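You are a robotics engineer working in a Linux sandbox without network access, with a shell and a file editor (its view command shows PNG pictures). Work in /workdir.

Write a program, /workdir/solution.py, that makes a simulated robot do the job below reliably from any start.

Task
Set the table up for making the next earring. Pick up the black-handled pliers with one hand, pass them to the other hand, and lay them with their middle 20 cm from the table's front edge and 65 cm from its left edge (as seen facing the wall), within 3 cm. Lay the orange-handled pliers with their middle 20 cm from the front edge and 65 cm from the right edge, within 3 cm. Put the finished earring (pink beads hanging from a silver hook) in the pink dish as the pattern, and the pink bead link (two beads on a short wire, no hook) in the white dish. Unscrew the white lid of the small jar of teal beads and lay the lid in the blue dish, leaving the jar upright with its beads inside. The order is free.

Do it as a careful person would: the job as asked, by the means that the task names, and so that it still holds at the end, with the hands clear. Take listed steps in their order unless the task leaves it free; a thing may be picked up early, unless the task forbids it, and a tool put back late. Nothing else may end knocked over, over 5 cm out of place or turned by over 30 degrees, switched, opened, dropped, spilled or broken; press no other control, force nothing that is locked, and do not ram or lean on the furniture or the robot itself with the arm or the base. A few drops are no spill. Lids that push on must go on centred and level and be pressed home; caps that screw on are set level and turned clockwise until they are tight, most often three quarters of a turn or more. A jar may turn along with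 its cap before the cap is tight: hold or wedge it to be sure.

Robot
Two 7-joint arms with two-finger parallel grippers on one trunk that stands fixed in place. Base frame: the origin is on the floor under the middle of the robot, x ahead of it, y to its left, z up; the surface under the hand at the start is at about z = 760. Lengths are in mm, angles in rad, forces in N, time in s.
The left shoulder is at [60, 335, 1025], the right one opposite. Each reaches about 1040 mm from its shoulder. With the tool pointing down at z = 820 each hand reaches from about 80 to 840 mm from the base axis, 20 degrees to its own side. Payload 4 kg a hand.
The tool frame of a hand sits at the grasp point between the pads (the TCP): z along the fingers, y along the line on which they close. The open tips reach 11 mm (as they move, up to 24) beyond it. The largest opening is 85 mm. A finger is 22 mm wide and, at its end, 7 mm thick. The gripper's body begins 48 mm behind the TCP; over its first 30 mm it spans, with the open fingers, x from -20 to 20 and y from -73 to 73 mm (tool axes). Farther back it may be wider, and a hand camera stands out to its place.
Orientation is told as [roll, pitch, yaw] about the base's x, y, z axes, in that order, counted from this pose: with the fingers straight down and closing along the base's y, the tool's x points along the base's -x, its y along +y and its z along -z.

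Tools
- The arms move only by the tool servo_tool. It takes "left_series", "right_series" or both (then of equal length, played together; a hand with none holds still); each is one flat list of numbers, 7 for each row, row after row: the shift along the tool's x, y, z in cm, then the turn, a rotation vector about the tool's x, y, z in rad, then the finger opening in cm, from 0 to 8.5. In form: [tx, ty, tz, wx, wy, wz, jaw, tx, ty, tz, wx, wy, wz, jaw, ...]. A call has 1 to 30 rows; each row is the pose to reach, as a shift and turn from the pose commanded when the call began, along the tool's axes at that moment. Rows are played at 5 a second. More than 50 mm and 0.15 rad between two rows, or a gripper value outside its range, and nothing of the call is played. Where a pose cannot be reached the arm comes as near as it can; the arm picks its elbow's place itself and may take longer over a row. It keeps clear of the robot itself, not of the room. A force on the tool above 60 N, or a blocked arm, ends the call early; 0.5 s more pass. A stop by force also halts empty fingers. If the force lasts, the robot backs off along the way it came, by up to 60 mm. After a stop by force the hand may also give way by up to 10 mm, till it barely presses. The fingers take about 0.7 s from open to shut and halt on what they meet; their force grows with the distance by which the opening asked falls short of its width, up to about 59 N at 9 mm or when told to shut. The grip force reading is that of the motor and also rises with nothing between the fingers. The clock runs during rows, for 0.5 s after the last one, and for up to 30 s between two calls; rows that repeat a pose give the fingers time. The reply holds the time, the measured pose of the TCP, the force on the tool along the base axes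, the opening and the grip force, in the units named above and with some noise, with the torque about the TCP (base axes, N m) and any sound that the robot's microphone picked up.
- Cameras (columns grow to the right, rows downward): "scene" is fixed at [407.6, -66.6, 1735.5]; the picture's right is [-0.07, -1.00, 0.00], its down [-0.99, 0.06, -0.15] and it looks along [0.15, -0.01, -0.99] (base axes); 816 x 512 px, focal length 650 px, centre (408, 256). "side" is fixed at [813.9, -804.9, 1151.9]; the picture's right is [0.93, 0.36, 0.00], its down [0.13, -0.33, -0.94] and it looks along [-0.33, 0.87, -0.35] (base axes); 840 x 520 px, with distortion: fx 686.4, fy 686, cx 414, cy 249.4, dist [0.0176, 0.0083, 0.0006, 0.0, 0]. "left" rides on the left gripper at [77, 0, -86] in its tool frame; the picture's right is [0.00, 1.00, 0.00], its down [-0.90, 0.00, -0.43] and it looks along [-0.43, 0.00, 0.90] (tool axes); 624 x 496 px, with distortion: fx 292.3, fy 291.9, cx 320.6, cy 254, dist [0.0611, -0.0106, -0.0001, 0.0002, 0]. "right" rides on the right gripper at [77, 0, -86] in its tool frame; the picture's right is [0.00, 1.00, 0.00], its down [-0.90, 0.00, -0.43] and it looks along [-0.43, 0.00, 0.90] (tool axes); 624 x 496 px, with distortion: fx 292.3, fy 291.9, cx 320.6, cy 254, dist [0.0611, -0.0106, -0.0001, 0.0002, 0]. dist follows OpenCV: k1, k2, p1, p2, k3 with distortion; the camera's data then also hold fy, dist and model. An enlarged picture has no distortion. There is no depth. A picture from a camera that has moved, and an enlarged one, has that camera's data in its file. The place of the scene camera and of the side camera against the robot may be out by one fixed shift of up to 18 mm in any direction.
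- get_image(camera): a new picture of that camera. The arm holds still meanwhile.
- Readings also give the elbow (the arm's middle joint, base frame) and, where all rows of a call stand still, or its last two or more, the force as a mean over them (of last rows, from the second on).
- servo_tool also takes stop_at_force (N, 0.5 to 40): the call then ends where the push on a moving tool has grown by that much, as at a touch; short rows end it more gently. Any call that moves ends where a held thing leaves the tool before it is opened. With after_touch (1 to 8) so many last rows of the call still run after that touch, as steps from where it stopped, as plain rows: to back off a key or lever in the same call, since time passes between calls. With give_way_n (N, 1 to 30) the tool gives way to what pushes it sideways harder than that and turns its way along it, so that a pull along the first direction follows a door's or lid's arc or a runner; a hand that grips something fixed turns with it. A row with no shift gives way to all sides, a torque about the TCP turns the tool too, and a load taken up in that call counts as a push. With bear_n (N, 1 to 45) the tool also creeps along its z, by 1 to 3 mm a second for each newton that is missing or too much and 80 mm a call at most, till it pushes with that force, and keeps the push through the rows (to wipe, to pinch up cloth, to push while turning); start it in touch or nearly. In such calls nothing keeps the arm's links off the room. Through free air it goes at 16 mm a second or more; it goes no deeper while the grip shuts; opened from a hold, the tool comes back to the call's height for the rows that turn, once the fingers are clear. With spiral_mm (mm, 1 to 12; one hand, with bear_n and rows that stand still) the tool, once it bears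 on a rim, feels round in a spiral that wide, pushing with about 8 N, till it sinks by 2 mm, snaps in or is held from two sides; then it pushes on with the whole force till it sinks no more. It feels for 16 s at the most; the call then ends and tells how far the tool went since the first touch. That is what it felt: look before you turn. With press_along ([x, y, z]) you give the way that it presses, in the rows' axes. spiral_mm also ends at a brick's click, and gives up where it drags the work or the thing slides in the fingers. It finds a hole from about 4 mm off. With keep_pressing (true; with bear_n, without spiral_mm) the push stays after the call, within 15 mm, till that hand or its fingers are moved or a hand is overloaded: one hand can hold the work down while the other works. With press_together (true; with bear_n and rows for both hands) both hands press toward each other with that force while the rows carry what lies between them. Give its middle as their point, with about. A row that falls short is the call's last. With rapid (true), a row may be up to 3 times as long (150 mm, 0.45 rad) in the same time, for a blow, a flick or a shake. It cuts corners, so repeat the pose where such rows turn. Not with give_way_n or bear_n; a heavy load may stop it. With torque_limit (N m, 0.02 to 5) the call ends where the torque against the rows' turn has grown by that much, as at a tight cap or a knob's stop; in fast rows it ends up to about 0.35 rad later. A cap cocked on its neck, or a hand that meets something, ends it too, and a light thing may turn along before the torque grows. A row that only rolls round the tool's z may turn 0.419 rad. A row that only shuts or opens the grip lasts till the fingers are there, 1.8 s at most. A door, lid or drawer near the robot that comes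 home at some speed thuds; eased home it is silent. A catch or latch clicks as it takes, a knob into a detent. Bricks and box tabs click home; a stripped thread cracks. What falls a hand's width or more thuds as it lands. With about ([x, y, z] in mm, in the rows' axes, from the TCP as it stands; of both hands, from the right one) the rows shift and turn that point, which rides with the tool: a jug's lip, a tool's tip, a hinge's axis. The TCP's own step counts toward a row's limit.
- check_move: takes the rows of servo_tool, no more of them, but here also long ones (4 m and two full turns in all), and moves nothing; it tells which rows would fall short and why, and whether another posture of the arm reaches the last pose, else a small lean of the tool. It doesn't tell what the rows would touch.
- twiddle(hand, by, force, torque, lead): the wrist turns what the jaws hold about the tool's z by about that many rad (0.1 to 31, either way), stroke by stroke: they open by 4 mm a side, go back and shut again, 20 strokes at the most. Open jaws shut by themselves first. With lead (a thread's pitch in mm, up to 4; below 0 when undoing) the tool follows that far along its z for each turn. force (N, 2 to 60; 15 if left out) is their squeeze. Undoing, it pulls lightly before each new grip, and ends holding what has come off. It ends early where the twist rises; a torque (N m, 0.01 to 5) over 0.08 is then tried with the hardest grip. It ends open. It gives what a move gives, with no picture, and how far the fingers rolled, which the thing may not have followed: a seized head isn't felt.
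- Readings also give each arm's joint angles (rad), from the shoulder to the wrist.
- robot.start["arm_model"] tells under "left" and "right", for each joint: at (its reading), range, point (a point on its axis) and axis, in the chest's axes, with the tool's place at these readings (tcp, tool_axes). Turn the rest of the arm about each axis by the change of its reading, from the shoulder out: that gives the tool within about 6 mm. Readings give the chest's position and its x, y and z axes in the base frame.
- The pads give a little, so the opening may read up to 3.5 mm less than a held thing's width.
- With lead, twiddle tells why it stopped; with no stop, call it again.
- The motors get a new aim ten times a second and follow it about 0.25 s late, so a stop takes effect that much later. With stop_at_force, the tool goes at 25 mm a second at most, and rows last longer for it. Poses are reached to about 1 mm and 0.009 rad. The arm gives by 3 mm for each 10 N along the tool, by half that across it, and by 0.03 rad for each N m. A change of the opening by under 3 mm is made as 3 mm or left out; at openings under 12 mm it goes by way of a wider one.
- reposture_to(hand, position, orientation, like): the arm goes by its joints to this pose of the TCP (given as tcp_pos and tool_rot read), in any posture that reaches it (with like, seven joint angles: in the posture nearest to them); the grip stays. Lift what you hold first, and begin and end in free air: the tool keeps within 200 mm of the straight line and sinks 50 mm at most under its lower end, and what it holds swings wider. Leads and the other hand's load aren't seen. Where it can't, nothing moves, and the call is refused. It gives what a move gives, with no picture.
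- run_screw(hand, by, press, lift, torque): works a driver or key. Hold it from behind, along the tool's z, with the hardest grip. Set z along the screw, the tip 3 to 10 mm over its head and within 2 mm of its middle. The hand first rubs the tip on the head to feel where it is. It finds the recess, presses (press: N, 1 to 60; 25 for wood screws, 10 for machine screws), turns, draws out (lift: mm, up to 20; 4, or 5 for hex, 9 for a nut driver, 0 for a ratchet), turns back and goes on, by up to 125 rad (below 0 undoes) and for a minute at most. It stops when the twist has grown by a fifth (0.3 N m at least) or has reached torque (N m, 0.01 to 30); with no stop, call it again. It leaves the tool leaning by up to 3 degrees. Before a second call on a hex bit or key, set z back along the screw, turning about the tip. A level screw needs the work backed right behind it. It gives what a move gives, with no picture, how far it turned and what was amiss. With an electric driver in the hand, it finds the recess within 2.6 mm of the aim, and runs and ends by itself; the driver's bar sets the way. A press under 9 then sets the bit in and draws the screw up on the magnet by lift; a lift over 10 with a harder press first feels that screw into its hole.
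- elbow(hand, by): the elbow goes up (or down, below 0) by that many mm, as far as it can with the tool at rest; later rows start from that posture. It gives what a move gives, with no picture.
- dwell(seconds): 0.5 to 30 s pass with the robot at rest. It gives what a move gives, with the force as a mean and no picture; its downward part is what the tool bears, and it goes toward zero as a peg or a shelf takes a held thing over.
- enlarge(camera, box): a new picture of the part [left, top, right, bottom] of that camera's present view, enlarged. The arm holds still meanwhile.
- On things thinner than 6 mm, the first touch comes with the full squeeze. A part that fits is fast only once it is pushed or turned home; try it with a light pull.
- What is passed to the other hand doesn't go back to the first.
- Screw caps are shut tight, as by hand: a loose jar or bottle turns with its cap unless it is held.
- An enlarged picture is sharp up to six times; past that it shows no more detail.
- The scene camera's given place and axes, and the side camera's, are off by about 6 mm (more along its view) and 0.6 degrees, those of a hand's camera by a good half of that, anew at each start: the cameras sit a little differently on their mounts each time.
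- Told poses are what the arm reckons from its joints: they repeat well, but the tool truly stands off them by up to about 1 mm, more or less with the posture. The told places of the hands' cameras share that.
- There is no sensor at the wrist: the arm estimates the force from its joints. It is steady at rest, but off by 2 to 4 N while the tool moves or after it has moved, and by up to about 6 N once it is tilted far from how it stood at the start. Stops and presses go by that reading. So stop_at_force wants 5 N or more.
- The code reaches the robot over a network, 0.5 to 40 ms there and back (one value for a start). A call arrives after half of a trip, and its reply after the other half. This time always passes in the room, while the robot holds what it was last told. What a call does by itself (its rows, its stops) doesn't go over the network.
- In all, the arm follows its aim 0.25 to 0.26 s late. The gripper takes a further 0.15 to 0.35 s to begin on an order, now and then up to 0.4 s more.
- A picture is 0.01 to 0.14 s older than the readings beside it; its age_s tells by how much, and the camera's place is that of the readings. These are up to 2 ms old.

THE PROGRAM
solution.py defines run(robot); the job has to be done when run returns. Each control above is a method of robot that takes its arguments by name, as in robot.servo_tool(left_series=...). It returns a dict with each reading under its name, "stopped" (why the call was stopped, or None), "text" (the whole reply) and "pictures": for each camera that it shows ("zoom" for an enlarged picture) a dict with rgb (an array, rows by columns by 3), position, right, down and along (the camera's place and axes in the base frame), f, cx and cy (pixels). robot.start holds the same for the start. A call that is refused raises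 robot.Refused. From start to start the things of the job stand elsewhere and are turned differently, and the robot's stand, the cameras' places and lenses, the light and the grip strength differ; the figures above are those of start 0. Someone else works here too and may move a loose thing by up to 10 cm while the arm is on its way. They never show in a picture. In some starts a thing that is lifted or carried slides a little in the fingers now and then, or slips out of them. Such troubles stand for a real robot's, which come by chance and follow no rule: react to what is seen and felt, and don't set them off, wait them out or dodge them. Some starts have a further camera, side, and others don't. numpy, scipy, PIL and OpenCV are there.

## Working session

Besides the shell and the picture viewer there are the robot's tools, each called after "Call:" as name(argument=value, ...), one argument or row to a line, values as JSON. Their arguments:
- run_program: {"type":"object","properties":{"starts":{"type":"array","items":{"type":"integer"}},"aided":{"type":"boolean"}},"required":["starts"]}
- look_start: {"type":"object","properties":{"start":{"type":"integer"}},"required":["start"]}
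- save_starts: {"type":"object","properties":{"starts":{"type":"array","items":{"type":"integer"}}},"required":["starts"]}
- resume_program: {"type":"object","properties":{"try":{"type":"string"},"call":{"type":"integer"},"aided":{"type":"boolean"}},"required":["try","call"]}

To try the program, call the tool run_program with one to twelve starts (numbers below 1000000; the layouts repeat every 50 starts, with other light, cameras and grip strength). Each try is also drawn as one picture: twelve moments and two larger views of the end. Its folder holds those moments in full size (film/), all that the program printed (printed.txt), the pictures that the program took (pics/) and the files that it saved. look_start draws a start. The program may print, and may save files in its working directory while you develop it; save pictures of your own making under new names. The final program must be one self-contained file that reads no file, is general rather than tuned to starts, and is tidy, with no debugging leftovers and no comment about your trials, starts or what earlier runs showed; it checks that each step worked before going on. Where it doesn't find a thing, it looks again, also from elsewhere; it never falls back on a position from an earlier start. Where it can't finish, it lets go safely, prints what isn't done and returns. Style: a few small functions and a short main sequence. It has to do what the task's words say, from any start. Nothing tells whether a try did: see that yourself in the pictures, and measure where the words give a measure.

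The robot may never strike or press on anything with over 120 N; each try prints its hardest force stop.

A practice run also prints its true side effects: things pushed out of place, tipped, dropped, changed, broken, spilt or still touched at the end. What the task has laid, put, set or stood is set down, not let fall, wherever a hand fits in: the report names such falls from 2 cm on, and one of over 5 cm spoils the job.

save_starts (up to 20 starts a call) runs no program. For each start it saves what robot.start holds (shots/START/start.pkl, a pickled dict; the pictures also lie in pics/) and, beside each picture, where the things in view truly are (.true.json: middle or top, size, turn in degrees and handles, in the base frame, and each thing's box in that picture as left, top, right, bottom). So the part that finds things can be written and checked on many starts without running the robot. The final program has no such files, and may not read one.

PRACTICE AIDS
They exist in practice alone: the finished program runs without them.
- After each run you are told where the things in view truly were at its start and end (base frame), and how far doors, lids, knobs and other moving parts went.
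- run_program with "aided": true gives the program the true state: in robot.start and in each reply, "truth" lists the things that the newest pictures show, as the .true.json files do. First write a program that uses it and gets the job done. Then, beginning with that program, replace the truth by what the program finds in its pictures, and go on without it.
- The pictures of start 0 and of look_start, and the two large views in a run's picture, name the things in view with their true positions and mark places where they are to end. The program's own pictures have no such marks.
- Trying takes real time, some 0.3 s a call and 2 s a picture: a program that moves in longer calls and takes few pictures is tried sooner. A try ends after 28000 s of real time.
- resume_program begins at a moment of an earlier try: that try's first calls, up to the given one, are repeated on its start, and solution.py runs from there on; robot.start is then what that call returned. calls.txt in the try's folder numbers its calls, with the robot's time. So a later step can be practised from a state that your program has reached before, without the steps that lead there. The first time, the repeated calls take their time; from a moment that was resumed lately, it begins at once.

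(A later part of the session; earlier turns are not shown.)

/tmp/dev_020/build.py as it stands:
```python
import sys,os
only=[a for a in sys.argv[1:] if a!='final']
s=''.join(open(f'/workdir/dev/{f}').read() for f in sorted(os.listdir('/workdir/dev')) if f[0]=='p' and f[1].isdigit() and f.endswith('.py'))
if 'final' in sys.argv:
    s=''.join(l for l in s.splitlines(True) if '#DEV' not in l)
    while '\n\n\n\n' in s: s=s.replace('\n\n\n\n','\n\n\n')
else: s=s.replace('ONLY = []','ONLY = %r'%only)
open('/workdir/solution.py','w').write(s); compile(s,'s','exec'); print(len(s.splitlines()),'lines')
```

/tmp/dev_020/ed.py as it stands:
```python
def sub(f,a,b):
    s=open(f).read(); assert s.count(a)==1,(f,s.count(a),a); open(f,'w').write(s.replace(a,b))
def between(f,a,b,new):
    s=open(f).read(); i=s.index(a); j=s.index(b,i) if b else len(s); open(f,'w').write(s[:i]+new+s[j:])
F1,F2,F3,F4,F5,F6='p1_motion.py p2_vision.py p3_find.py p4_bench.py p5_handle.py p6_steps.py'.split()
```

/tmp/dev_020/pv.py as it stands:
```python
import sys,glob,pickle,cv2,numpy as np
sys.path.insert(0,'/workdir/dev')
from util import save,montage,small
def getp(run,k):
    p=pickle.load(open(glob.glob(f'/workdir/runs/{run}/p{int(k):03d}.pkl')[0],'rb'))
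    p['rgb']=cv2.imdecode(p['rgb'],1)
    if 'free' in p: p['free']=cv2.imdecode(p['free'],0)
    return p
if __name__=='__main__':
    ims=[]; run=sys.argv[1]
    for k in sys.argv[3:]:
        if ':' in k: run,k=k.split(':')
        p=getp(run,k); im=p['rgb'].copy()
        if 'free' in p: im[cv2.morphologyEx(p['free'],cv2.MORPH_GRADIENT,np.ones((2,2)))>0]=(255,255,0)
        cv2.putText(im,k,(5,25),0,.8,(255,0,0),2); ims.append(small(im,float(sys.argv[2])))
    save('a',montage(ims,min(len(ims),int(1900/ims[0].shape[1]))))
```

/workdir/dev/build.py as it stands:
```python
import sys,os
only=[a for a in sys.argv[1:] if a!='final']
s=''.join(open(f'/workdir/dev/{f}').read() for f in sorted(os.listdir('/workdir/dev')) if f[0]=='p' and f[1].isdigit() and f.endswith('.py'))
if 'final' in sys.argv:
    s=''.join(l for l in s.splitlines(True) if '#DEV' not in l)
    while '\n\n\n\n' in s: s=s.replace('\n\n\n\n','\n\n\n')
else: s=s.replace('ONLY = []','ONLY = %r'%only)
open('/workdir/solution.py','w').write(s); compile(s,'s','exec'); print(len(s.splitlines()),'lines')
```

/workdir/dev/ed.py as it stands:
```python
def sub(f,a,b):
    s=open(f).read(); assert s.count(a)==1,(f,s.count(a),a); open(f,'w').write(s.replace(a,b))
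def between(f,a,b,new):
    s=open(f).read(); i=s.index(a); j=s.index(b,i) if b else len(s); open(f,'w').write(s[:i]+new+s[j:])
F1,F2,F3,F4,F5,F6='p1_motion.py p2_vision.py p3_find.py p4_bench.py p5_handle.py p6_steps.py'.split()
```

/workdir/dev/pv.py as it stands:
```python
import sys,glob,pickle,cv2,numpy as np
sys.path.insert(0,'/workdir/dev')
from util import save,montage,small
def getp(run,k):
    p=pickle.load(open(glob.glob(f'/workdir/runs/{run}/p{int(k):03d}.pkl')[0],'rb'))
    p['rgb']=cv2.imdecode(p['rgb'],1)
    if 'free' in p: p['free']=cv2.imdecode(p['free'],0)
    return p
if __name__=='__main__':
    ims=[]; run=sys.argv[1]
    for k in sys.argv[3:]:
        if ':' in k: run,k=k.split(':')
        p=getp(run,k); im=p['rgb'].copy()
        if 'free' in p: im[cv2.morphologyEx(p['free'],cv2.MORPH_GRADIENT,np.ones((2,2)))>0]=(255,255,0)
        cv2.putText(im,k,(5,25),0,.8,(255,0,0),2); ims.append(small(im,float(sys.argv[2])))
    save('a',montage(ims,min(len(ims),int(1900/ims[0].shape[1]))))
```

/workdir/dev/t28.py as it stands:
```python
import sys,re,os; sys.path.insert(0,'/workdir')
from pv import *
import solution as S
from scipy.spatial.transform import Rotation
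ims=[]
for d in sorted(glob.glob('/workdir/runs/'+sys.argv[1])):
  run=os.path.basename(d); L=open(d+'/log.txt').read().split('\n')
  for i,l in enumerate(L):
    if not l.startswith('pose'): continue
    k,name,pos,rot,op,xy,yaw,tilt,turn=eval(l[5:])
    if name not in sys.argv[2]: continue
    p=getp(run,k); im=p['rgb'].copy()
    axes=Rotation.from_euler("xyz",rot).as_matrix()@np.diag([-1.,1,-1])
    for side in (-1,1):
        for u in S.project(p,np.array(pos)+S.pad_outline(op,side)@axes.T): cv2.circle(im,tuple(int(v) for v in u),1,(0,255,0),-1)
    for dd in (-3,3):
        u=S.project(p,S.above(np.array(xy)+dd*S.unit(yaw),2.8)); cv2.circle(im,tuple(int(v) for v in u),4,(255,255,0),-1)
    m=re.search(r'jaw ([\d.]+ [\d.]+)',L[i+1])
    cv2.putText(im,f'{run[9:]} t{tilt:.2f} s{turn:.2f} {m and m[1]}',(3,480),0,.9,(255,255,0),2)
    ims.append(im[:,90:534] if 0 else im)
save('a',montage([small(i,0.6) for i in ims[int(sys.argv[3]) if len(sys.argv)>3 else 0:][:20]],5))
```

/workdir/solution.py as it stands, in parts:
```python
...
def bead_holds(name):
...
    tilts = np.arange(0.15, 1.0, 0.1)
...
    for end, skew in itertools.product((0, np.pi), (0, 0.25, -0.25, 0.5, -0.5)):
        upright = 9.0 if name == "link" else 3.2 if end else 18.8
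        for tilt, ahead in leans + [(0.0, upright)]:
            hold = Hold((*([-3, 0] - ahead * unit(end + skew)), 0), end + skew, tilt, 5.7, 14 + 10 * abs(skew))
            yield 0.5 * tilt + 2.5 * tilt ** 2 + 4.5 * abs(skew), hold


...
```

Call:
run_program(
  starts=[1257,7,57,107,157,207,73,81],
)

```text
start 1257: the program ran to its end; ended at 122 s after 107 calls; force stops 0; side effects: none; picture: runs/032_start1257/film.png
truly, at the start (base frame, mm): flat-nose pliers middle [739.0, 86.0, 765.0], turned -90.0 degrees; work table top [650.0, 150.0, 760.0], turned -90.0 degrees; round-nose pliers middle [662.0, 32.0, 766.0], turned -90.0 degrees; bead earring middle [910.0, 265.0, 761.0], turned -48.0 degrees; sorting dish middle [710.0, -110.0, 772.0], turned -90.0 degrees; bead link middle [694.0, 246.0, 763.0], turned 114.0 degrees; sorting dish middle [438.0, -184.0, 772.0], turned 7.0 degrees; teal bead jar middle [480.0, -90.0, 789.0], turned -90.0 degrees; sorting dish middle [453.0, 181.0, 772.0], turned -7.0 degrees; jar lid middle [480.0, -90.0, 815.0], turned -90.0 degrees; ear hook middle [605.0, 226.0, 761.0], turned -29.0 degrees; steel bangle middle [650.0, -185.0, 762.0], turned -90.0 degrees; ear hook middle [593.0, 305.0, 761.0], turned -35.0 degrees; brass bangle middle [620.0, -270.0, 762.0], turned -90.0 degrees; round-nose pliers handle middle [636.0, 28.0, 766.0], turned to -0.0 degrees (shut 0.0, open 15.0); ear hook middle [633.0, 287.0, 761.0], turned -151.0 degrees
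truly, at the end (base frame, mm): flat-nose pliers middle [739.0, 86.0, 765.0], turned -90.0 degrees; work table top [650.0, 150.0, 760.0], turned -90.0 degrees; round-nose pliers middle [662.0, 32.0, 766.0], turned -90.0 degrees; bead earring middle [697.0, -104.0, 766.0], turned 53.0 degrees; sorting dish middle [711.0, -109.0, 772.0], turned -90.0 degrees; bead link middle [694.0, 246.0, 763.0], turned 114.0 degrees; sorting dish middle [438.0, -184.0, 772.0], turned 7.0 degrees; teal bead jar middle [480.0, -90.0, 789.0], turned -90.0 degrees; sorting dish middle [453.0, 181.0, 772.0], turned -7.0 degrees; water jug middle [630.0, -525.0, 832.0], turned -70.0 degrees; sponge middle [580.0, -380.0, 776.0]; head pin middle [568.0, 364.0, 761.0], turned 160.0 degrees; head pin middle [572.0, 364.0, 761.0], turned 164.0 degrees; head pin middle [576.0, 363.0, 761.0], turned 169.0 degrees; head pin middle [581.0, 363.0, 761.0], turned 174.0 degrees; head pin middle [585.0, 366.0, 761.0], turned 178.0 degrees
truly, parts that move: round-nose pliers handle turns from 0 (shut) to 15 (open) degrees: -0 at the start, -0 to -0 on the way, -0 at the end; kitchen scale tare button slides from 0 (shut) to 2 (open) mm: -0 at the start, -0 to -0 on the way, -0 at the end; cleaner start key slides from 0 (shut) to 2 (open) mm: -0 at the start, -0 to -0 on the way, -0 at the end; cleaner time key slides from 0 (shut) to 2 (open) mm: -0 at the start, -0 to -0 on the way, -0 at the end; bead drop turns from -125 (shut) to 125 (open) degrees: -101.7 at the start, -101.7 to 125 on the way, 23.1 at the end; flat-nose pliers handle turns from 0 (shut) to 24 (open) degrees: -0 at the start, -0 to -0 on the way, -0 at the end
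trouble: the fingers closed on nothing

start 7: the program ran to its end; ended at 104 s after 100 calls; force stops 0; side effects: none; picture: runs/032_start7/film.png
truly, at the start (base frame, mm): flat-nose pliers middle [739.0, 86.0, 765.0], turned -90.0 degrees; work table top [650.0, 150.0, 760.0], turned -90.0 degrees; round-nose pliers middle [662.0, 32.0, 766.0], turned -90.0 degrees; bead earring middle [910.0, 265.0, 761.0], turned -48.0 degrees; sorting dish middle [710.0, -110.0, 772.0], turned -90.0 degrees; bead link middle [694.0, 246.0, 763.0], turned 114.0 degrees; sorting dish middle [438.0, -184.0, 772.0], turned 7.0 degrees; teal bead jar middle [480.0, -90.0, 789.0], turned -90.0 degrees; sorting dish middle [453.0, 181.0, 772.0], turned -7.0 degrees; jar lid middle [480.0, -90.0, 815.0], turned -90.0 degrees; steel bangle middle [650.0, -185.0, 762.0], turned -90.0 degrees; brass bangle middle [620.0, -270.0, 762.0], turned -90.0 degrees; sponge middle [580.0, -380.0, 776.0]; gift box lid middle [770.0, -210.0, 781.0], turned -90.0 degrees; round-nose pliers handle middle [636.0, 28.0, 766.0], turned to -0.0 degrees (shut 0.0, open 15.0); ear hook middle [605.0, 226.0, 761.0], turned -29.0 degrees
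truly, at the end (base frame, mm): flat-nose pliers middle [739.0, 86.0, 765.0], turned -90.0 degrees; work table top [650.0, 150.0, 760.0], turned -90.0 degrees; round-nose pliers middle [662.0, 32.0, 766.0], turned -90.0 degrees; bead earring middle [710.0, -107.0, 766.0], turned 70.0 degrees; sorting dish middle [710.0, -110.0, 772.0], turned -90.0 degrees; bead link middle [694.0, 246.0, 763.0], turned 114.0 degrees; sorting dish middle [438.0, -184.0, 772.0], turned 7.0 degrees; teal bead jar middle [480.0, -90.0, 789.0], turned -90.0 degrees; sorting dish middle [453.0, 181.0, 772.0], turned -7.0 degrees; water jug middle [630.0, -525.0, 832.0], turned -70.0 degrees; kitchen scale tare button middle [524.0, 715.0, 779.0], slid to -0.0 (shut 0.0, open 2.0); sponge middle [580.0, -380.0, 776.0]; head pin middle [572.0, 364.0, 761.0], turned 164.0 degrees; head pin middle [576.0, 363.0, 761.0], turned 169.0 degrees; head pin middle [581.0, 363.0, 761.0], turned 174.0 degrees; head pin middle [585.0, 366.0, 761.0], turned 178.0 degrees
truly, parts that move: round-nose pliers handle turns from 0 (shut) to 15 (open) degrees: -0 at the start, -0 to -0 on the way, -0 at the end; kitchen scale tare button slides from 0 (shut) to 2 (open) mm: -0 at the start, -0 to -0 on the way, -0 at the end; cleaner start key slides from 0 (shut) to 2 (open) mm: -0 at the start, -0 to -0 on the way, -0 at the end; bead drop turns from -125 (shut) to 125 (open) degrees: -101.7 at the start, -101.7 to 54.8 on the way, 17.4 at the end; flat-nose pliers handle turns from 0 (shut) to 24 (open) degrees: -0 at the start, -0 to -0 on the way, -0 at the end
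trouble: stopped in row 4 (left hand): the held thing left the tool;

start 57: the program ran to its end; ended at 83 s after 73 calls; force stops 0; side effects: none; picture: runs/032_start57/film.png
truly, at the start (base frame, mm): flat-nose pliers middle [739.0, 86.0, 765.0], turned -90.0 degrees; work table top [650.0, 150.0, 760.0], turned -90.0 degrees; round-nose pliers middle [662.0, 32.0, 766.0], turned -90.0 degrees; sorting dish middle [710.0, -110.0, 772.0], turned -90.0 degrees; bead link middle [694.0, 246.0, 763.0], turned 114.0 degrees; sorting dish middle [438.0, -184.0, 772.0], turned 7.0 degrees; teal bead jar middle [480.0, -90.0, 789.0], turned -90.0 degrees; sorting dish middle [453.0, 181.0, 772.0], turned -7.0 degrees; jar lid middle [480.0, -90.0, 815.0], turned -90.0 degrees; brass bangle middle [620.0, -270.0, 762.0], turned -90.0 degrees; steel bangle middle [650.0, -185.0, 762.0], turned -90.0 degrees; ear hook middle [592.0, 305.0, 761.0], turned -35.0 degrees; ear hook middle [621.0, 200.0, 761.0], turned -5.0 degrees; ear hook middle [620.0, 195.0, 761.0], turned -92.0 degrees; ear hook middle [621.0, 170.0, 761.0], turned 9.0 degrees; sponge middle [580.0, -380.0, 776.0]
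truly, at the end (base frame, mm): flat-nose pliers middle [739.0, 86.0, 765.0], turned -90.0 degrees; work table top [650.0, 150.0, 760.0], turned -90.0 degrees; round-nose pliers middle [662.0, 32.0, 766.0], turned -90.0 degrees; bead earring middle [720.0, -110.0, 765.0], turned -59.0 degrees; sorting dish middle [710.0, -110.0, 772.0], turned -90.0 degrees; bead link middle [694.0, 246.0, 763.0], turned 114.0 degrees; sorting dish middle [438.0, -184.0, 772.0], turned 7.0 degrees; teal bead jar middle [480.0, -90.0, 789.0], turned -90.0 degrees; sorting dish middle [453.0, 181.0, 772.0], turned -7.0 degrees; water jug middle [630.0, -525.0, 832.0], turned -70.0 degrees; sponge middle [580.0, -380.0, 776.0]; kitchen scale middle [610.0, 770.0, 769.0], turned -90.0 degrees; brass bangle middle [620.0, -270.0, 762.0], turned -90.0 degrees; cleaner start key middle [786.0, -416.0, 802.0], slid to -0.0 (shut 0.0, open 2.0); teardrop pendant mould middle [750.0, 680.0, 764.0], turned -90.0 degrees; jar lid middle [480.0, -90.0, 815.0], turned -90.0 degrees
truly, parts that move: round-nose pliers handle turns from 0 (shut) to 15 (open) degrees: -0 at the start, -0 to -0 on the way, -0 at the end; cleaner time key slides from 0 (shut) to 2 (open) mm: -0 at the start, -0 to -0 on the way, -0 at the end; kitchen scale tare button slides from 0 (shut) to 2 (open) mm: -0 at the start, -0 to -0 on the way, -0 at the end; cleaner start key slides from 0 (shut) to 2 (open) mm: -0 at the start, -0 to -0 on the way, -0 at the end; flat-nose pliers handle turns from 0 (shut) to 24 (open) degrees: -0 at the start, -0 to -0 on the way, -0 at the end; bead drop turns from -125 (shut) to 125 (open) degrees: -101.7 at the start, -125 to -101.7 on the way, -122.8 at the end

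start 107: the program ran to its end; ended at 174 s after 140 calls; force stops 0; side effects: none; picture: runs/032_start107/film.png
truly, at the start (base frame, mm): flat-nose pliers middle [739.0, 86.0, 765.0], turned -90.0 degrees; work table top [650.0, 150.0, 760.0], turned -90.0 degrees; round-nose pliers middle [662.0, 32.0, 766.0], turned -90.0 degrees; sorting dish middle [710.0, -110.0, 772.0], turned -90.0 degrees; bead link middle [694.0, 246.0, 763.0], turned 114.0 degrees; sorting dish middle [438.0, -184.0, 772.0], turned 7.0 degrees; teal bead jar middle [480.0, -90.0, 789.0], turned -90.0 degrees; sorting dish middle [453.0, 181.0, 772.0], turned -7.0 degrees; jar lid middle [480.0, -90.0, 815.0], turned -90.0 degrees; brass bangle middle [620.0, -270.0, 762.0], turned -90.0 degrees; steel bangle middle [650.0, -185.0, 762.0], turned -90.0 degrees; round-nose pliers handle middle [636.0, 28.0, 766.0], turned to -0.0 degrees (shut 0.0, open 15.0); sponge middle [580.0, -380.0, 776.0]; flat-nose pliers handle middle [734.0, 125.0, 764.0], turned to -0.0 degrees (shut 0.0, open 24.0); bead tub lid middle [801.0, 292.0, 764.0], turned -90.0 degrees; heart charm middle [760.0, 59.0, 770.0], turned -172.0 degrees
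truly, at the end (base frame, mm): flat-nose pliers middle [739.0, 86.0, 765.0], turned -90.0 degrees; work table top [650.0, 150.0, 760.0], turned -90.0 degrees; round-nose pliers middle [662.0, 32.0, 766.0], turned -90.0 degrees; bead earring middle [938.0, 211.0, 761.0], turned -71.0 degrees; sorting dish middle [710.0, -110.0, 772.0], turned -90.0 degrees; bead link middle [694.0, 246.0, 763.0], turned 114.0 degrees; sorting dish middle [438.0, -184.0, 772.0], turned 7.0 degrees; teal bead jar middle [480.0, -90.0, 789.0], turned -90.0 degrees; sorting dish middle [453.0, 181.0, 772.0], turned -7.0 degrees; water jug middle [630.0, -525.0, 832.0], turned -70.0 degrees; kitchen scale tare button middle [524.0, 715.0, 779.0], slid to -0.0 (shut 0.0, open 2.0); sponge middle [580.0, -380.0, 776.0]; kitchen scale middle [610.0, 770.0, 769.0], turned -90.0 degrees; brass bangle middle [620.0, -270.0, 762.0], turned -90.0 degrees; cleaner start key middle [786.0, -416.0, 802.0], slid to -0.0 (shut 0.0, open 2.0); teardrop pendant mould middle [750.0, 680.0, 764.0], turned -90.0 degrees
truly, parts that move: round-nose pliers handle turns from 0 (shut) to 15 (open) degrees: -0 at the start, -0 to -0 on the way, -0 at the end; flat-nose pliers handle turns from 0 (shut) to 24 (open) degrees: -0 at the start, -0 to -0 on the way, -0 at the end; kitchen scale tare button slides from 0 (shut) to 2 (open) mm: -0 at the start, -0 to -0 on the way, -0 at the end; cleaner start key slides from 0 (shut) to 2 (open) mm: -0 at the start, -0 to -0 on the way, -0 at the end; cleaner time key slides from 0 (shut) to 2 (open) mm: -0 at the start, -0 to -0 on the way, -0 at the end; bead drop turns from -125 (shut) to 125 (open) degrees: -101.7 at the start, -101.7 to 124.9 on the way,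 124.9 at the end
trouble: the fingers closed on nothing
trouble: no way to reach it
trouble: no way to reach it
trouble: no way to reach it
trouble: no way to reach it
trouble: no way to reach it
trouble: no way to reach it
trouble: no way to reach it
trouble: no way to reach it
trouble: no way to reach it
trouble: no way to reach it
trouble: no way to reach it
trouble: no way to reach it
trouble: no way to reach it
Not done: put the earring in the pink dish

start 157: the program ran to its end; ended at 88 s after 81 calls; force stops 0; side effects: none; picture: runs/032_start157/film.png
truly, at the start (base frame, mm): flat-nose pliers middle [739.0, 86.0, 765.0], turned -90.0 degrees; work table top [650.0, 150.0, 760.0], turned -90.0 degrees; round-nose pliers middle [662.0, 32.0, 766.0], turned -90.0 degrees; bead earring middle [910.0, 265.0, 761.0], turned -48.0 degrees; sorting dish middle [710.0, -110.0, 772.0], turned -90.0 degrees; bead link middle [694.0, 246.0, 763.0], turned 114.0 degrees; sorting dish middle [438.0, -184.0, 772.0], turned 7.0 degrees; teal bead jar middle [480.0, -90.0, 789.0], turned -90.0 degrees; sorting dish middle [453.0, 181.0, 772.0], turned -7.0 degrees; jar lid middle [480.0, -90.0, 815.0], turned -90.0 degrees; ear hook middle [605.0, 226.0, 761.0], turned -29.0 degrees; ear hook middle [592.0, 305.0, 761.0], turned -35.0 degrees; ear hook middle [621.0, 200.0, 761.0], turned -5.0 degrees; ear hook middle [620.0, 195.0, 761.0], turned -92.0 degrees; ear hook middle [621.0, 170.0, 761.0], turned 9.0 degrees; ear hook middle [620.0, 169.0, 761.0], turned -166.0 degrees
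truly, at the end (base frame, mm): flat-nose pliers middle [739.0, 86.0, 765.0], turned -90.0 degrees; work table top [650.0, 150.0, 760.0], turned -90.0 degrees; round-nose pliers middle [662.0, 32.0, 766.0], turned -90.0 degrees; bead earring middle [704.0, -111.0, 765.0], turned 109.0 degrees; sorting dish middle [710.0, -110.0, 772.0], turned -90.0 degrees; bead link middle [694.0, 246.0, 763.0], turned 114.0 degrees; sorting dish middle [438.0, -184.0, 772.0], turned 7.0 degrees; teal bead jar middle [480.0, -90.0, 789.0], turned -90.0 degrees; sorting dish middle [453.0, 181.0, 772.0], turned -7.0 degrees; water jug middle [630.0, -525.0, 832.0], turned -70.0 degrees; sponge middle [580.0, -380.0, 776.0]; head pin middle [572.0, 364.0, 761.0], turned 164.0 degrees; head pin middle [576.0, 363.0, 761.0], turned 169.0 degrees; head pin middle [585.0, 366.0, 761.0], turned 178.0 degrees; head pin middle [589.0, 363.0, 761.0], turned -178.0 degrees; head pin middle [593.0, 364.0, 761.0], turned -174.0 degrees
truly, parts that move: kitchen scale tare button slides from 0 (shut) to 2 (open) mm: -0 at the start, -0 to -0 on the way, -0 at the end; cleaner start key slides from 0 (shut) to 2 (open) mm: -0 at the start, -0 to -0 on the way, -0 at the end; resin lamp key slides from 0 (shut) to 2 (open) mm: -0 at the start, -0 to -0 on the way, -0 at the end; pin end turns from 0 (shut) to 85 (open) degrees: 0 at the start, 0 to 0 on the way, 0 at the end; pin end turns from 0 (shut) to 85 (open) degrees: 0 at the start, 0 to 0 on the way, 0 at the end; pin end turns from 0 (shut) to 85 (open) degrees: 0 at the start, 0 to 0 on the way, 0 at the end; pin end turns from 0 (shut) to 85 (open) degrees: 0 at the start, 0 to 0 on the way, 0 at the end; pin end turns from 0 (shut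) to 85 (open) degrees: 0 at the start, 0 to 0 on the way, 0 at the end

start 207: the program ran to its end; ended at 80 s after 73 calls; force stops 0; side effects: none; picture: runs/032_start207/film.png
truly, at the start (base frame, mm): flat-nose pliers middle [739.0, 86.0, 765.0], turned -90.0 degrees; work table top [650.0, 150.0, 760.0], turned -90.0 degrees; round-nose pliers middle [662.0, 32.0, 766.0], turned -90.0 degrees; sorting dish middle [710.0, -110.0, 772.0], turned -90.0 degrees; bead link middle [694.0, 246.0, 763.0], turned 114.0 degrees; sorting dish middle [438.0, -184.0, 772.0], turned 7.0 degrees; teal bead jar middle [480.0, -90.0, 789.0], turned -90.0 degrees; sorting dish middle [453.0, 181.0, 772.0], turned -7.0 degrees; jar lid middle [480.0, -90.0, 815.0], turned -90.0 degrees; ear hook middle [605.0, 226.0, 761.0], turned -29.0 degrees; steel bangle middle [650.0, -185.0, 762.0], turned -90.0 degrees; ear hook middle [593.0, 305.0, 761.0], turned -35.0 degrees; ear hook middle [621.0, 200.0, 761.0], turned -5.0 degrees; ear hook middle [620.0, 195.0, 761.0], turned -92.0 degrees; brass bangle middle [620.0, -270.0, 762.0], turned -90.0 degrees; ear hook middle [621.0, 169.0, 761.0], turned 9.0 degrees
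truly, at the end (base frame, mm): flat-nose pliers middle [739.0, 86.0, 765.0], turned -90.0 degrees; work table top [650.0, 150.0, 760.0], turned -90.0 degrees; round-nose pliers middle [662.0, 32.0, 766.0], turned -90.0 degrees; bead earring middle [706.0, -111.0, 766.0], turned -177.0 degrees; sorting dish middle [710.0, -110.0, 772.0], turned -90.0 degrees; bead link middle [694.0, 246.0, 763.0], turned 114.0 degrees; sorting dish middle [438.0, -184.0, 772.0], turned 7.0 degrees; teal bead jar middle [480.0, -90.0, 789.0], turned -90.0 degrees; sorting dish middle [453.0, 181.0, 772.0], turned -7.0 degrees; water jug middle [630.0, -525.0, 832.0], turned -70.0 degrees; sponge middle [580.0, -380.0, 776.0]; head pin middle [568.0, 364.0, 761.0], turned 160.0 degrees; head pin middle [572.0, 364.0, 761.0], turned 164.0 degrees; head pin middle [576.0, 363.0, 761.0], turned 169.0 degrees; head pin middle [581.0, 363.0, 761.0], turned 174.0 degrees; head pin middle [585.0, 366.0, 761.0], turned 178.0 degrees
truly, parts that move: kitchen scale tare button slides from 0 (shut) to 2 (open) mm: -0 at the start, -0 to -0 on the way, -0 at the end; round-nose pliers handle turns from 0 (shut) to 15 (open) degrees: -0 at the start, -0 to -0 on the way, -0 at the end; cleaner time key slides from 0 (shut) to 2 (open) mm: -0 at the start, -0 to -0 on the way, -0 at the end; bead drop turns from -125 (shut) to 125 (open) degrees: -101.7 at the start, -101.7 to 10.3 on the way, 10.3 at the end; flat-nose pliers handle turns from 0 (shut) to 24 (open) degrees: -0 at the start, -0 to -0 on the way, -0 at the end

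start 73: the program ran to its end; ended at 83 s after 80 calls; force stops 0; side effects: none; picture: runs/032_start73/film.png
truly, at the start (base frame, mm): flat-nose pliers middle [789.0, 36.0, 765.0], turned -90.0 degrees; work table top [700.0, 100.0, 760.0], turned -90.0 degrees; round-nose pliers middle [635.0, 24.0, 766.0], turned -90.0 degrees; bead earring middle [934.0, 48.0, 761.0], turned -174.0 degrees; sorting dish middle [760.0, -160.0, 772.0], turned -90.0 degrees; bead link middle [744.0, 196.0, 763.0], turned 114.0 degrees; sorting dish middle [618.0, -133.0, 772.0], turned -173.0 degrees; teal bead jar middle [530.0, -140.0, 789.0], turned -90.0 degrees; sorting dish middle [514.0, 90.0, 772.0], turned 93.0 degrees; ear hook middle [642.0, 255.0, 761.0], turned -35.0 degrees; ear hook middle [655.0, 176.0, 761.0], turned -29.0 degrees; head pin middle [622.0, 314.0, 761.0], turned 164.0 degrees; head pin middle [626.0, 313.0, 761.0], turned 169.0 degrees; head pin middle [631.0, 314.0, 761.0], turned 174.0 degrees; head pin middle [639.0, 313.0, 761.0], turned -178.0 degrees; head pin middle [643.0, 314.0, 761.0], turned -174.0 degrees
truly, at the end (base frame, mm): flat-nose pliers middle [789.0, 36.0, 765.0], turned -90.0 degrees; work table top [700.0, 100.0, 760.0], turned -90.0 degrees; round-nose pliers middle [635.0, 24.0, 766.0], turned -90.0 degrees; bead earring middle [749.0, -160.0, 765.0], turned 148.0 degrees; sorting dish middle [760.0, -160.0, 772.0], turned -90.0 degrees; bead link middle [744.0, 196.0, 763.0], turned 114.0 degrees; sorting dish middle [618.0, -133.0, 772.0], turned -173.0 degrees; teal bead jar middle [530.0, -140.0, 789.0], turned -90.0 degrees; sorting dish middle [514.0, 90.0, 772.0], turned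 93.0 degrees; kitchen scale tare button middle [574.0, 665.0, 779.0], slid to -0.0 (shut 0.0, open 2.0); sponge middle [630.0, -430.0, 776.0]; water jug middle [680.0, -575.0, 832.0], turned -70.0 degrees; kitchen scale middle [660.0, 720.0, 769.0], turned -90.0 degrees; brass bangle middle [670.0, -320.0, 762.0], turned -90.0 degrees; jar lid middle [530.0, -140.0, 815.0], turned -90.0 degrees
truly, parts that move: kitchen scale tare button slides from 0 (shut) to 2 (open) mm: -0 at the start, -0 to -0 on the way, -0 at the end; cleaner start key slides from 0 (shut) to 2 (open) mm: -0 at the start, -0 to -0 on the way, -0 at the end; flat-nose pliers handle turns from 0 (shut) to 24 (open) degrees: -0 at the start, -0 to -0 on the way, -0 at the end; round-nose pliers handle turns from 0 (shut) to 15 (open) degrees: -0 at the start, -0 to -0 on the way, -0 at the end; bead drop turns from -125 (shut) to 125 (open) degrees: -101.7 at the start, -125 to -101.7 on the way, -124.8 at the end; phone side button slides from 0 (shut) to 1 (open) mm: -0 at the start, -0 to -0 on the way, -0 at the end

start 81: the program ran to its end; ended at 92 s after 81 calls; force stops 0; side effects: none; picture: runs/032_start81/film.png
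truly, at the start (base frame, mm): flat-nose pliers middle [839.0, -14.0, 765.0], turned -90.0 degrees; work table top [750.0, 50.0, 760.0], turned -90.0 degrees; round-nose pliers middle [751.0, -39.0, 766.0], turned -90.0 degrees; bead earring middle [859.0, 82.0, 761.0], turned 135.0 degrees; sorting dish middle [810.0, -210.0, 772.0], turned -90.0 degrees; bead link middle [794.0, 146.0, 763.0], turned 114.0 degrees; sorting dish middle [545.0, -370.0, 772.0], turned 19.0 degrees; teal bead jar middle [580.0, -190.0, 789.0], turned -90.0 degrees; sorting dish middle [473.0, 87.0, 772.0], turned 43.0 degrees; jar lid middle [580.0, -190.0, 815.0], turned -90.0 degrees; ear hook middle [693.0, 205.0, 761.0], turned -35.0 degrees; ear hook middle [705.0, 126.0, 761.0], turned -29.0 degrees; head pin middle [668.0, 264.0, 761.0], turned 160.0 degrees; head pin middle [672.0, 264.0, 761.0], turned 164.0 degrees; head pin middle [676.0, 263.0, 761.0], turned 169.0 degrees; head pin middle [681.0, 263.0, 761.0], turned 174.0 degrees
truly, at the end (base frame, mm): flat-nose pliers middle [839.0, -14.0, 765.0], turned -90.0 degrees; work table top [750.0, 50.0, 760.0], turned -90.0 degrees; round-nose pliers middle [751.0, -39.0, 766.0], turned -90.0 degrees; bead earring middle [800.0, -214.0, 765.0], turned 162.0 degrees; sorting dish middle [810.0, -210.0, 772.0], turned -90.0 degrees; bead link middle [794.0, 146.0, 763.0], turned 114.0 degrees; sorting dish middle [545.0, -370.0, 772.0], turned 19.0 degrees; teal bead jar middle [580.0, -190.0, 789.0], turned -90.0 degrees; sorting dish middle [473.0, 87.0, 772.0], turned 43.0 degrees; sponge middle [680.0, -480.0, 776.0]; jar lid middle [580.0, -190.0, 815.0], turned -90.0 degrees; water jug middle [730.0, -625.0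, 832.0], turned -70.0 degrees; brass bangle middle [720.0, -370.0, 762.0], turned -90.0 degrees
truly, parts that move: kitchen scale tare button slides from 0 (shut) to 2 (open) mm: -0 at the start, -0 to -0 on the way, -0 at the end; cleaner start key slides from 0 (shut) to 2 (open) mm: -0 at the start, -0 to -0 on the way, -0 at the end; bead drop turns from -125 (shut) to 125 (open) degrees: -101.7 at the start, -125 to -101.7 on the way, -124.8 at the end; flat-nose pliers handle turns from 0 (shut) to 24 (open) degrees: -0 at the start, -0 to -0 on the way, -0 at the end; round-nose pliers handle turns from 0 (shut) to 15 (open) degrees: -0 at the start, -0 to -0 on the way, -0 at the end
```

```bash
cd /workdir/dev; python t31.py "032*"
```

```text
032_start107 none 0.7500000000000001 False
032_start1257 none 0.7500000000000001 False
032_start1257 none 0.9500000000000001 True
032_start157 none 0.7500000000000001 True
032_start207 none 0.8500000000000001 True
032_start7 none 0.7500000000000001 True
032_start7 none 0.35 True
032_start73 none 0.7500000000000001 True
032_start81 none 0.65 True
0.75 -1.1 True start57 earring  vis -0.3 -0.2 lat -0.2 z 0.4 5.6
```

```bash
cd /workdir/dev; python t28.py "032*" earring; for s in 107 1257 7; do grep -v -E "^pic|glance" ../runs/032_start$s/log.txt | grep -B4 -A4 -m1 "^pose" | cut -c1-230; done
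```

```text
    49.9 left [867.5 278.4 870.8] [ 0.8 -0.5  0.6] [-40.  43.  -0.] F [-1.4 -1.1  1.7] T [0.04 0.17 0.23] jaw 16.4 0.1 [-1.09  0.87  1.45]  
    50.9 left [884.6 279.7 825.1] [-0.2  0.8 -0.1] [-40.  43.  -0.] F [ 0.5 -1.9  1.8] T [0.17 0.44 0.08] jaw 16.4 0.1 [-1.1   0.84  1.45]  
    55.1 left [888.6 278.9 784.7] [-0.2 -0.   5.2] [-40.  43.  -0.] F [-0.3 -0.6  2.7] T [-0.05  0.34  0.05] jaw 16.4 0.1 [-1.11  0.8   1.49] stopped in row 17 (left hand): the force on the tool changed by as much as was asked; th
    56.0 left [888.7 278.9 784.7] [ 0.1  0.  -0.3] [-40.  43.  -0.] F [-0.2 -0.6  2.1] T [-0.05  0.33  0.06] jaw 16.4 0.1 [-1.11  0.8   1.49]  
pose (18, 'earring', [888.7, 278.9, 784.7], [0.002, 0.752, 2.435], 16.4, [896.6016015720628, 271.1696483014487], -0.9633263643662158, 0.7500000000000001, 0.25)
    57.6 left [888.6 278.7 784.6] [-0.1 -0.2 -0.1] [-40.  43.  -0.] F [ 0.2 -1.6  2.5] T [ 0.17  0.37 -0.05] jaw 3.2 0.1 [-1.11  0.8   1.49]  
    59.1 left [888.6 278.8 784.7] [0.  0.1 0.1] [-40.  43.  -0.] F [ 0.1 -1.5  2.7] T [ 0.14  0.36 -0.06] jaw 16.0 0.0 [-1.11  0.8   1.49]  
TROUBLE the fingers closed on nothing
    60.4 left [867.1 278.6 871.1] [ 0.3 -0.2  1.1] [-40.  43.   0.] F [1.4 0.  2.1] T [-0.11  0.49 -0.01] jaw 16.0 0.0 [-1.06  0.85  1.44]  
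    43.0 left [865.6 276.5 870.5] [-1.1 -1.5  0.3] [-41.  43.  -0.] F [-0.3  1.2 -3.7] T [-0.25 -0.31 -0.2 ] jaw 16.8 0.1 [0.6  0.7  0.62]  
    43.9 left [885.5 278.6 826. ] [0.6 0.6 0.8] [-41.  43.  -0.] F [-0.1  2.4 -1.6] T [-0.33 -0.25 -0.21] jaw 16.8 0.1 [0.6  0.7  0.69]  
    47.8 left [887.6 278.8 785.5] [-0.1  0.8  6. ] [-41.  43.  -0.] F [0.6 2.  0.2] T [-0.19 -0.02 -0.37] jaw 16.8 0.1 [0.65 0.66 0.7 ] stopped in row 17 (left hand): the force on the tool changed by as much as was asked; the comm
    48.7 left [887.6 278.8 785.5] [ 0.   0.  -0.3] [-41.  43.  -0.] F [ 0.6  2.1 -0.3] T [-0.18  0.   -0.36] jaw 16.8 0.1 [0.65 0.66 0.7 ]  
pose (21, 'earring', [887.6, 278.8, 785.5], [0.002, 0.756, 2.428], 16.8, [895.4987783595103, 270.2535776614327], -0.9649351165362035, 0.7500000000000001, 0.25)
    50.3 left [887.4 278.6 785.4] [-0.2 -0.2 -0.1] [-41.  43.  -0.] F [ 0.9  0.2 -1.3] T [-0.12 -0.1  -0.15] jaw 1.6 0.2 [0.65 0.66 0.7 ]  
    51.8 left [887.4 278.6 785.5] [0.  0.  0.1] [-41.  43.  -0.] F [ 0.5 -0.2 -1.7] T [-0.09 -0.1  -0.12] jaw 16.4 0.0 [0.65 0.66 0.7 ]  
TROUBLE the fingers closed on nothing
    53.1 left [867.1 278.5 870.2] [-0.1 -0.1  0.2] [-41.  43.  -0.] F [-0.1  1.7 -1.5] T [-0.27 -0.09 -0.24] jaw 16.4 0.1 [0.61 0.71 0.62]  
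    40.5 left [867.9 277.5 870.5] [-0.3 -0.6  0.3] [-40.  43.   0.] F [-1.7 -0.7  1.3] T [0.16 0.09 0.07] jaw 16.9 0.0 [0.72 0.72 0.55]  
    41.4 left [886.7 277.8 825.7] [-0.1 -0.3  0.5] [-40.  43.   0.] F [ 1.5 -0.3  2. ] T [ 0.18  0.36 -0.12] jaw 16.9 0.1 [0.76 0.72 0.6 ]  
    45.5 left [887.5 278.8 784.9] [0.2 0.7 5.4] [-40.  43.   0.] F [ 0.3 -0.2  0.3] T [ 0.18  0.13 -0.06] jaw 16.9 0.1 [0.76 0.67 0.63] stopped in row 17 (left hand): the force on the tool changed by as much as was asked; the comm
    46.4 left [887.7 278.7 784.9] [ 0.2 -0.1 -0.3] [-40.  43.   0.] F [ 0.5 -0.5 -0.4] T [ 0.22  0.13 -0.03] jaw 16.9 0.0 [0.76 0.67 0.63]  
pose (16, 'earring', [887.7, 278.7, 784.9], [-0.002, 0.749, 2.437], 16.9, [895.2471674863444, 270.50129656822844], -0.9509179455822512, 0.7500000000000001, 0.25)
    48.0 left [887.6 278.6 784.9] [-0.1 -0.1  0. ] [-40.  43.   0.] F [ 0.5 -0.7 -0.8] T [ 0.24  0.06 -0.01] jaw 5.7 59.6 [0.76 0.67 0.63]  
    49.4 left [868.1 278.6 870.4] [-0.1  0.   0.5] [-40.  43.   0.] F [-0.6 -1.2  0. ] T [0.29 0.   0.2 ] jaw 5.7 59.4 [0.71 0.72 0.55]  
plan 0.48 left [-2.6  0.1  0. ] [ 0.25  0.75  5.7  16.5 ] [ 710.3 -108.2] -105
    51.0 left [794.2 164.6 870.8] [ 81.4 126.4  -2.2] [-64.  43.   0.] F [-0.6 -0.4  0.5] T [0.11 0.19 0.03] jaw 2.1 0.0 [0.69 0.89 0.84] stopped in row 4 (left hand): the held thing left the tool; the commanded pose is now the me
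```

View /workdir/view/a.png

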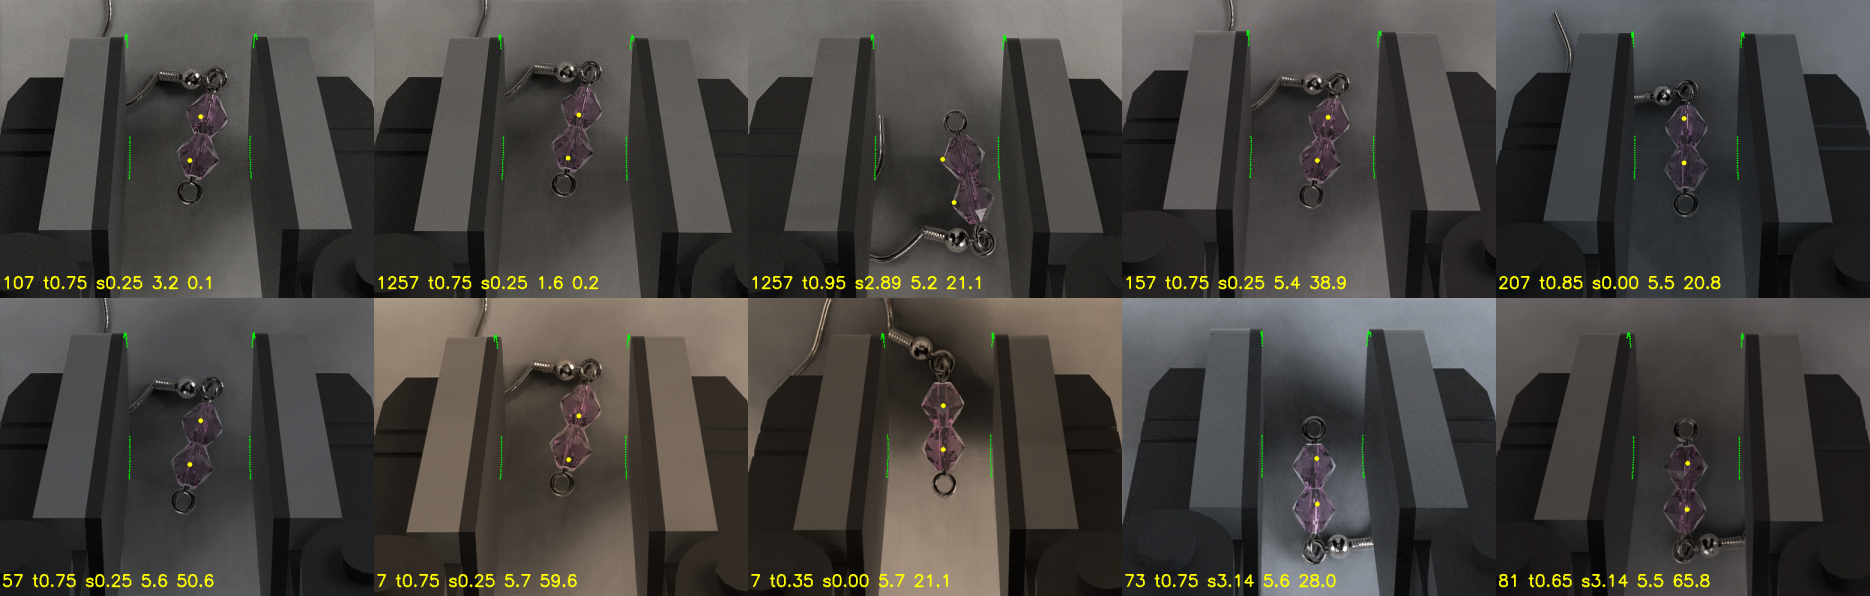

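```bash
cd /workdir/dev; cat > e3.py <<'E'
from ed import *
sub(F5,'''(0, 0.25, -0.25, 0.5, -0.5)):''','''(0, 0.12, -0.12, 0.25, -0.25, 0.5, -0.5, 0.9, -0.9)):''')
sub(F5,'''yield 0.5 * tilt + 2.5 * tilt ** 2 + 4.5 * abs(skew), hold''','''yield 0.5 * tilt + 2.5 * min(tilt, 0.75) ** 2 + (3.5 + 5 * np.sin(2 * tilt)) * abs(skew), hold''')
E
python e3.py; python build.py earring; sed -n '/^def bead_holds/,/^def handle/p' ../solution.py
```

```text
1435 lines
def bead_holds(name):
    """Beads are taken by the one away from the hook, just over the pads' corner; the squarer, the surer."""
    tilts = np.arange(0.15, 1.0, 0.1)
    leans = list(zip(tilts, np.interp(tilts, [0.15, 0.35, 0.55, 0.75, 0.95], [3.2, 2.1, 0.7, -0.4, -0.9])))
    for end, skew in itertools.product((0, np.pi), (0, 0.12, -0.12, 0.25, -0.25, 0.5, -0.5, 0.9, -0.9)):
        upright = 9.0 if name == "link" else 3.2 if end else 18.8
        for tilt, ahead in leans + [(0.0, upright)]:
            hold = Hold((*([-3, 0] - ahead * unit(end + skew)), 0), end + skew, tilt, 5.7, 14 + 10 * abs(skew))
            yield 0.5 * tilt + 2.5 * min(tilt, 0.75) ** 2 + (3.5 + 5 * np.sin(2 * tilt)) * abs(skew), hold


def handle_hold(name, side, index, toward_nose, tilt, depth=0.0):
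```

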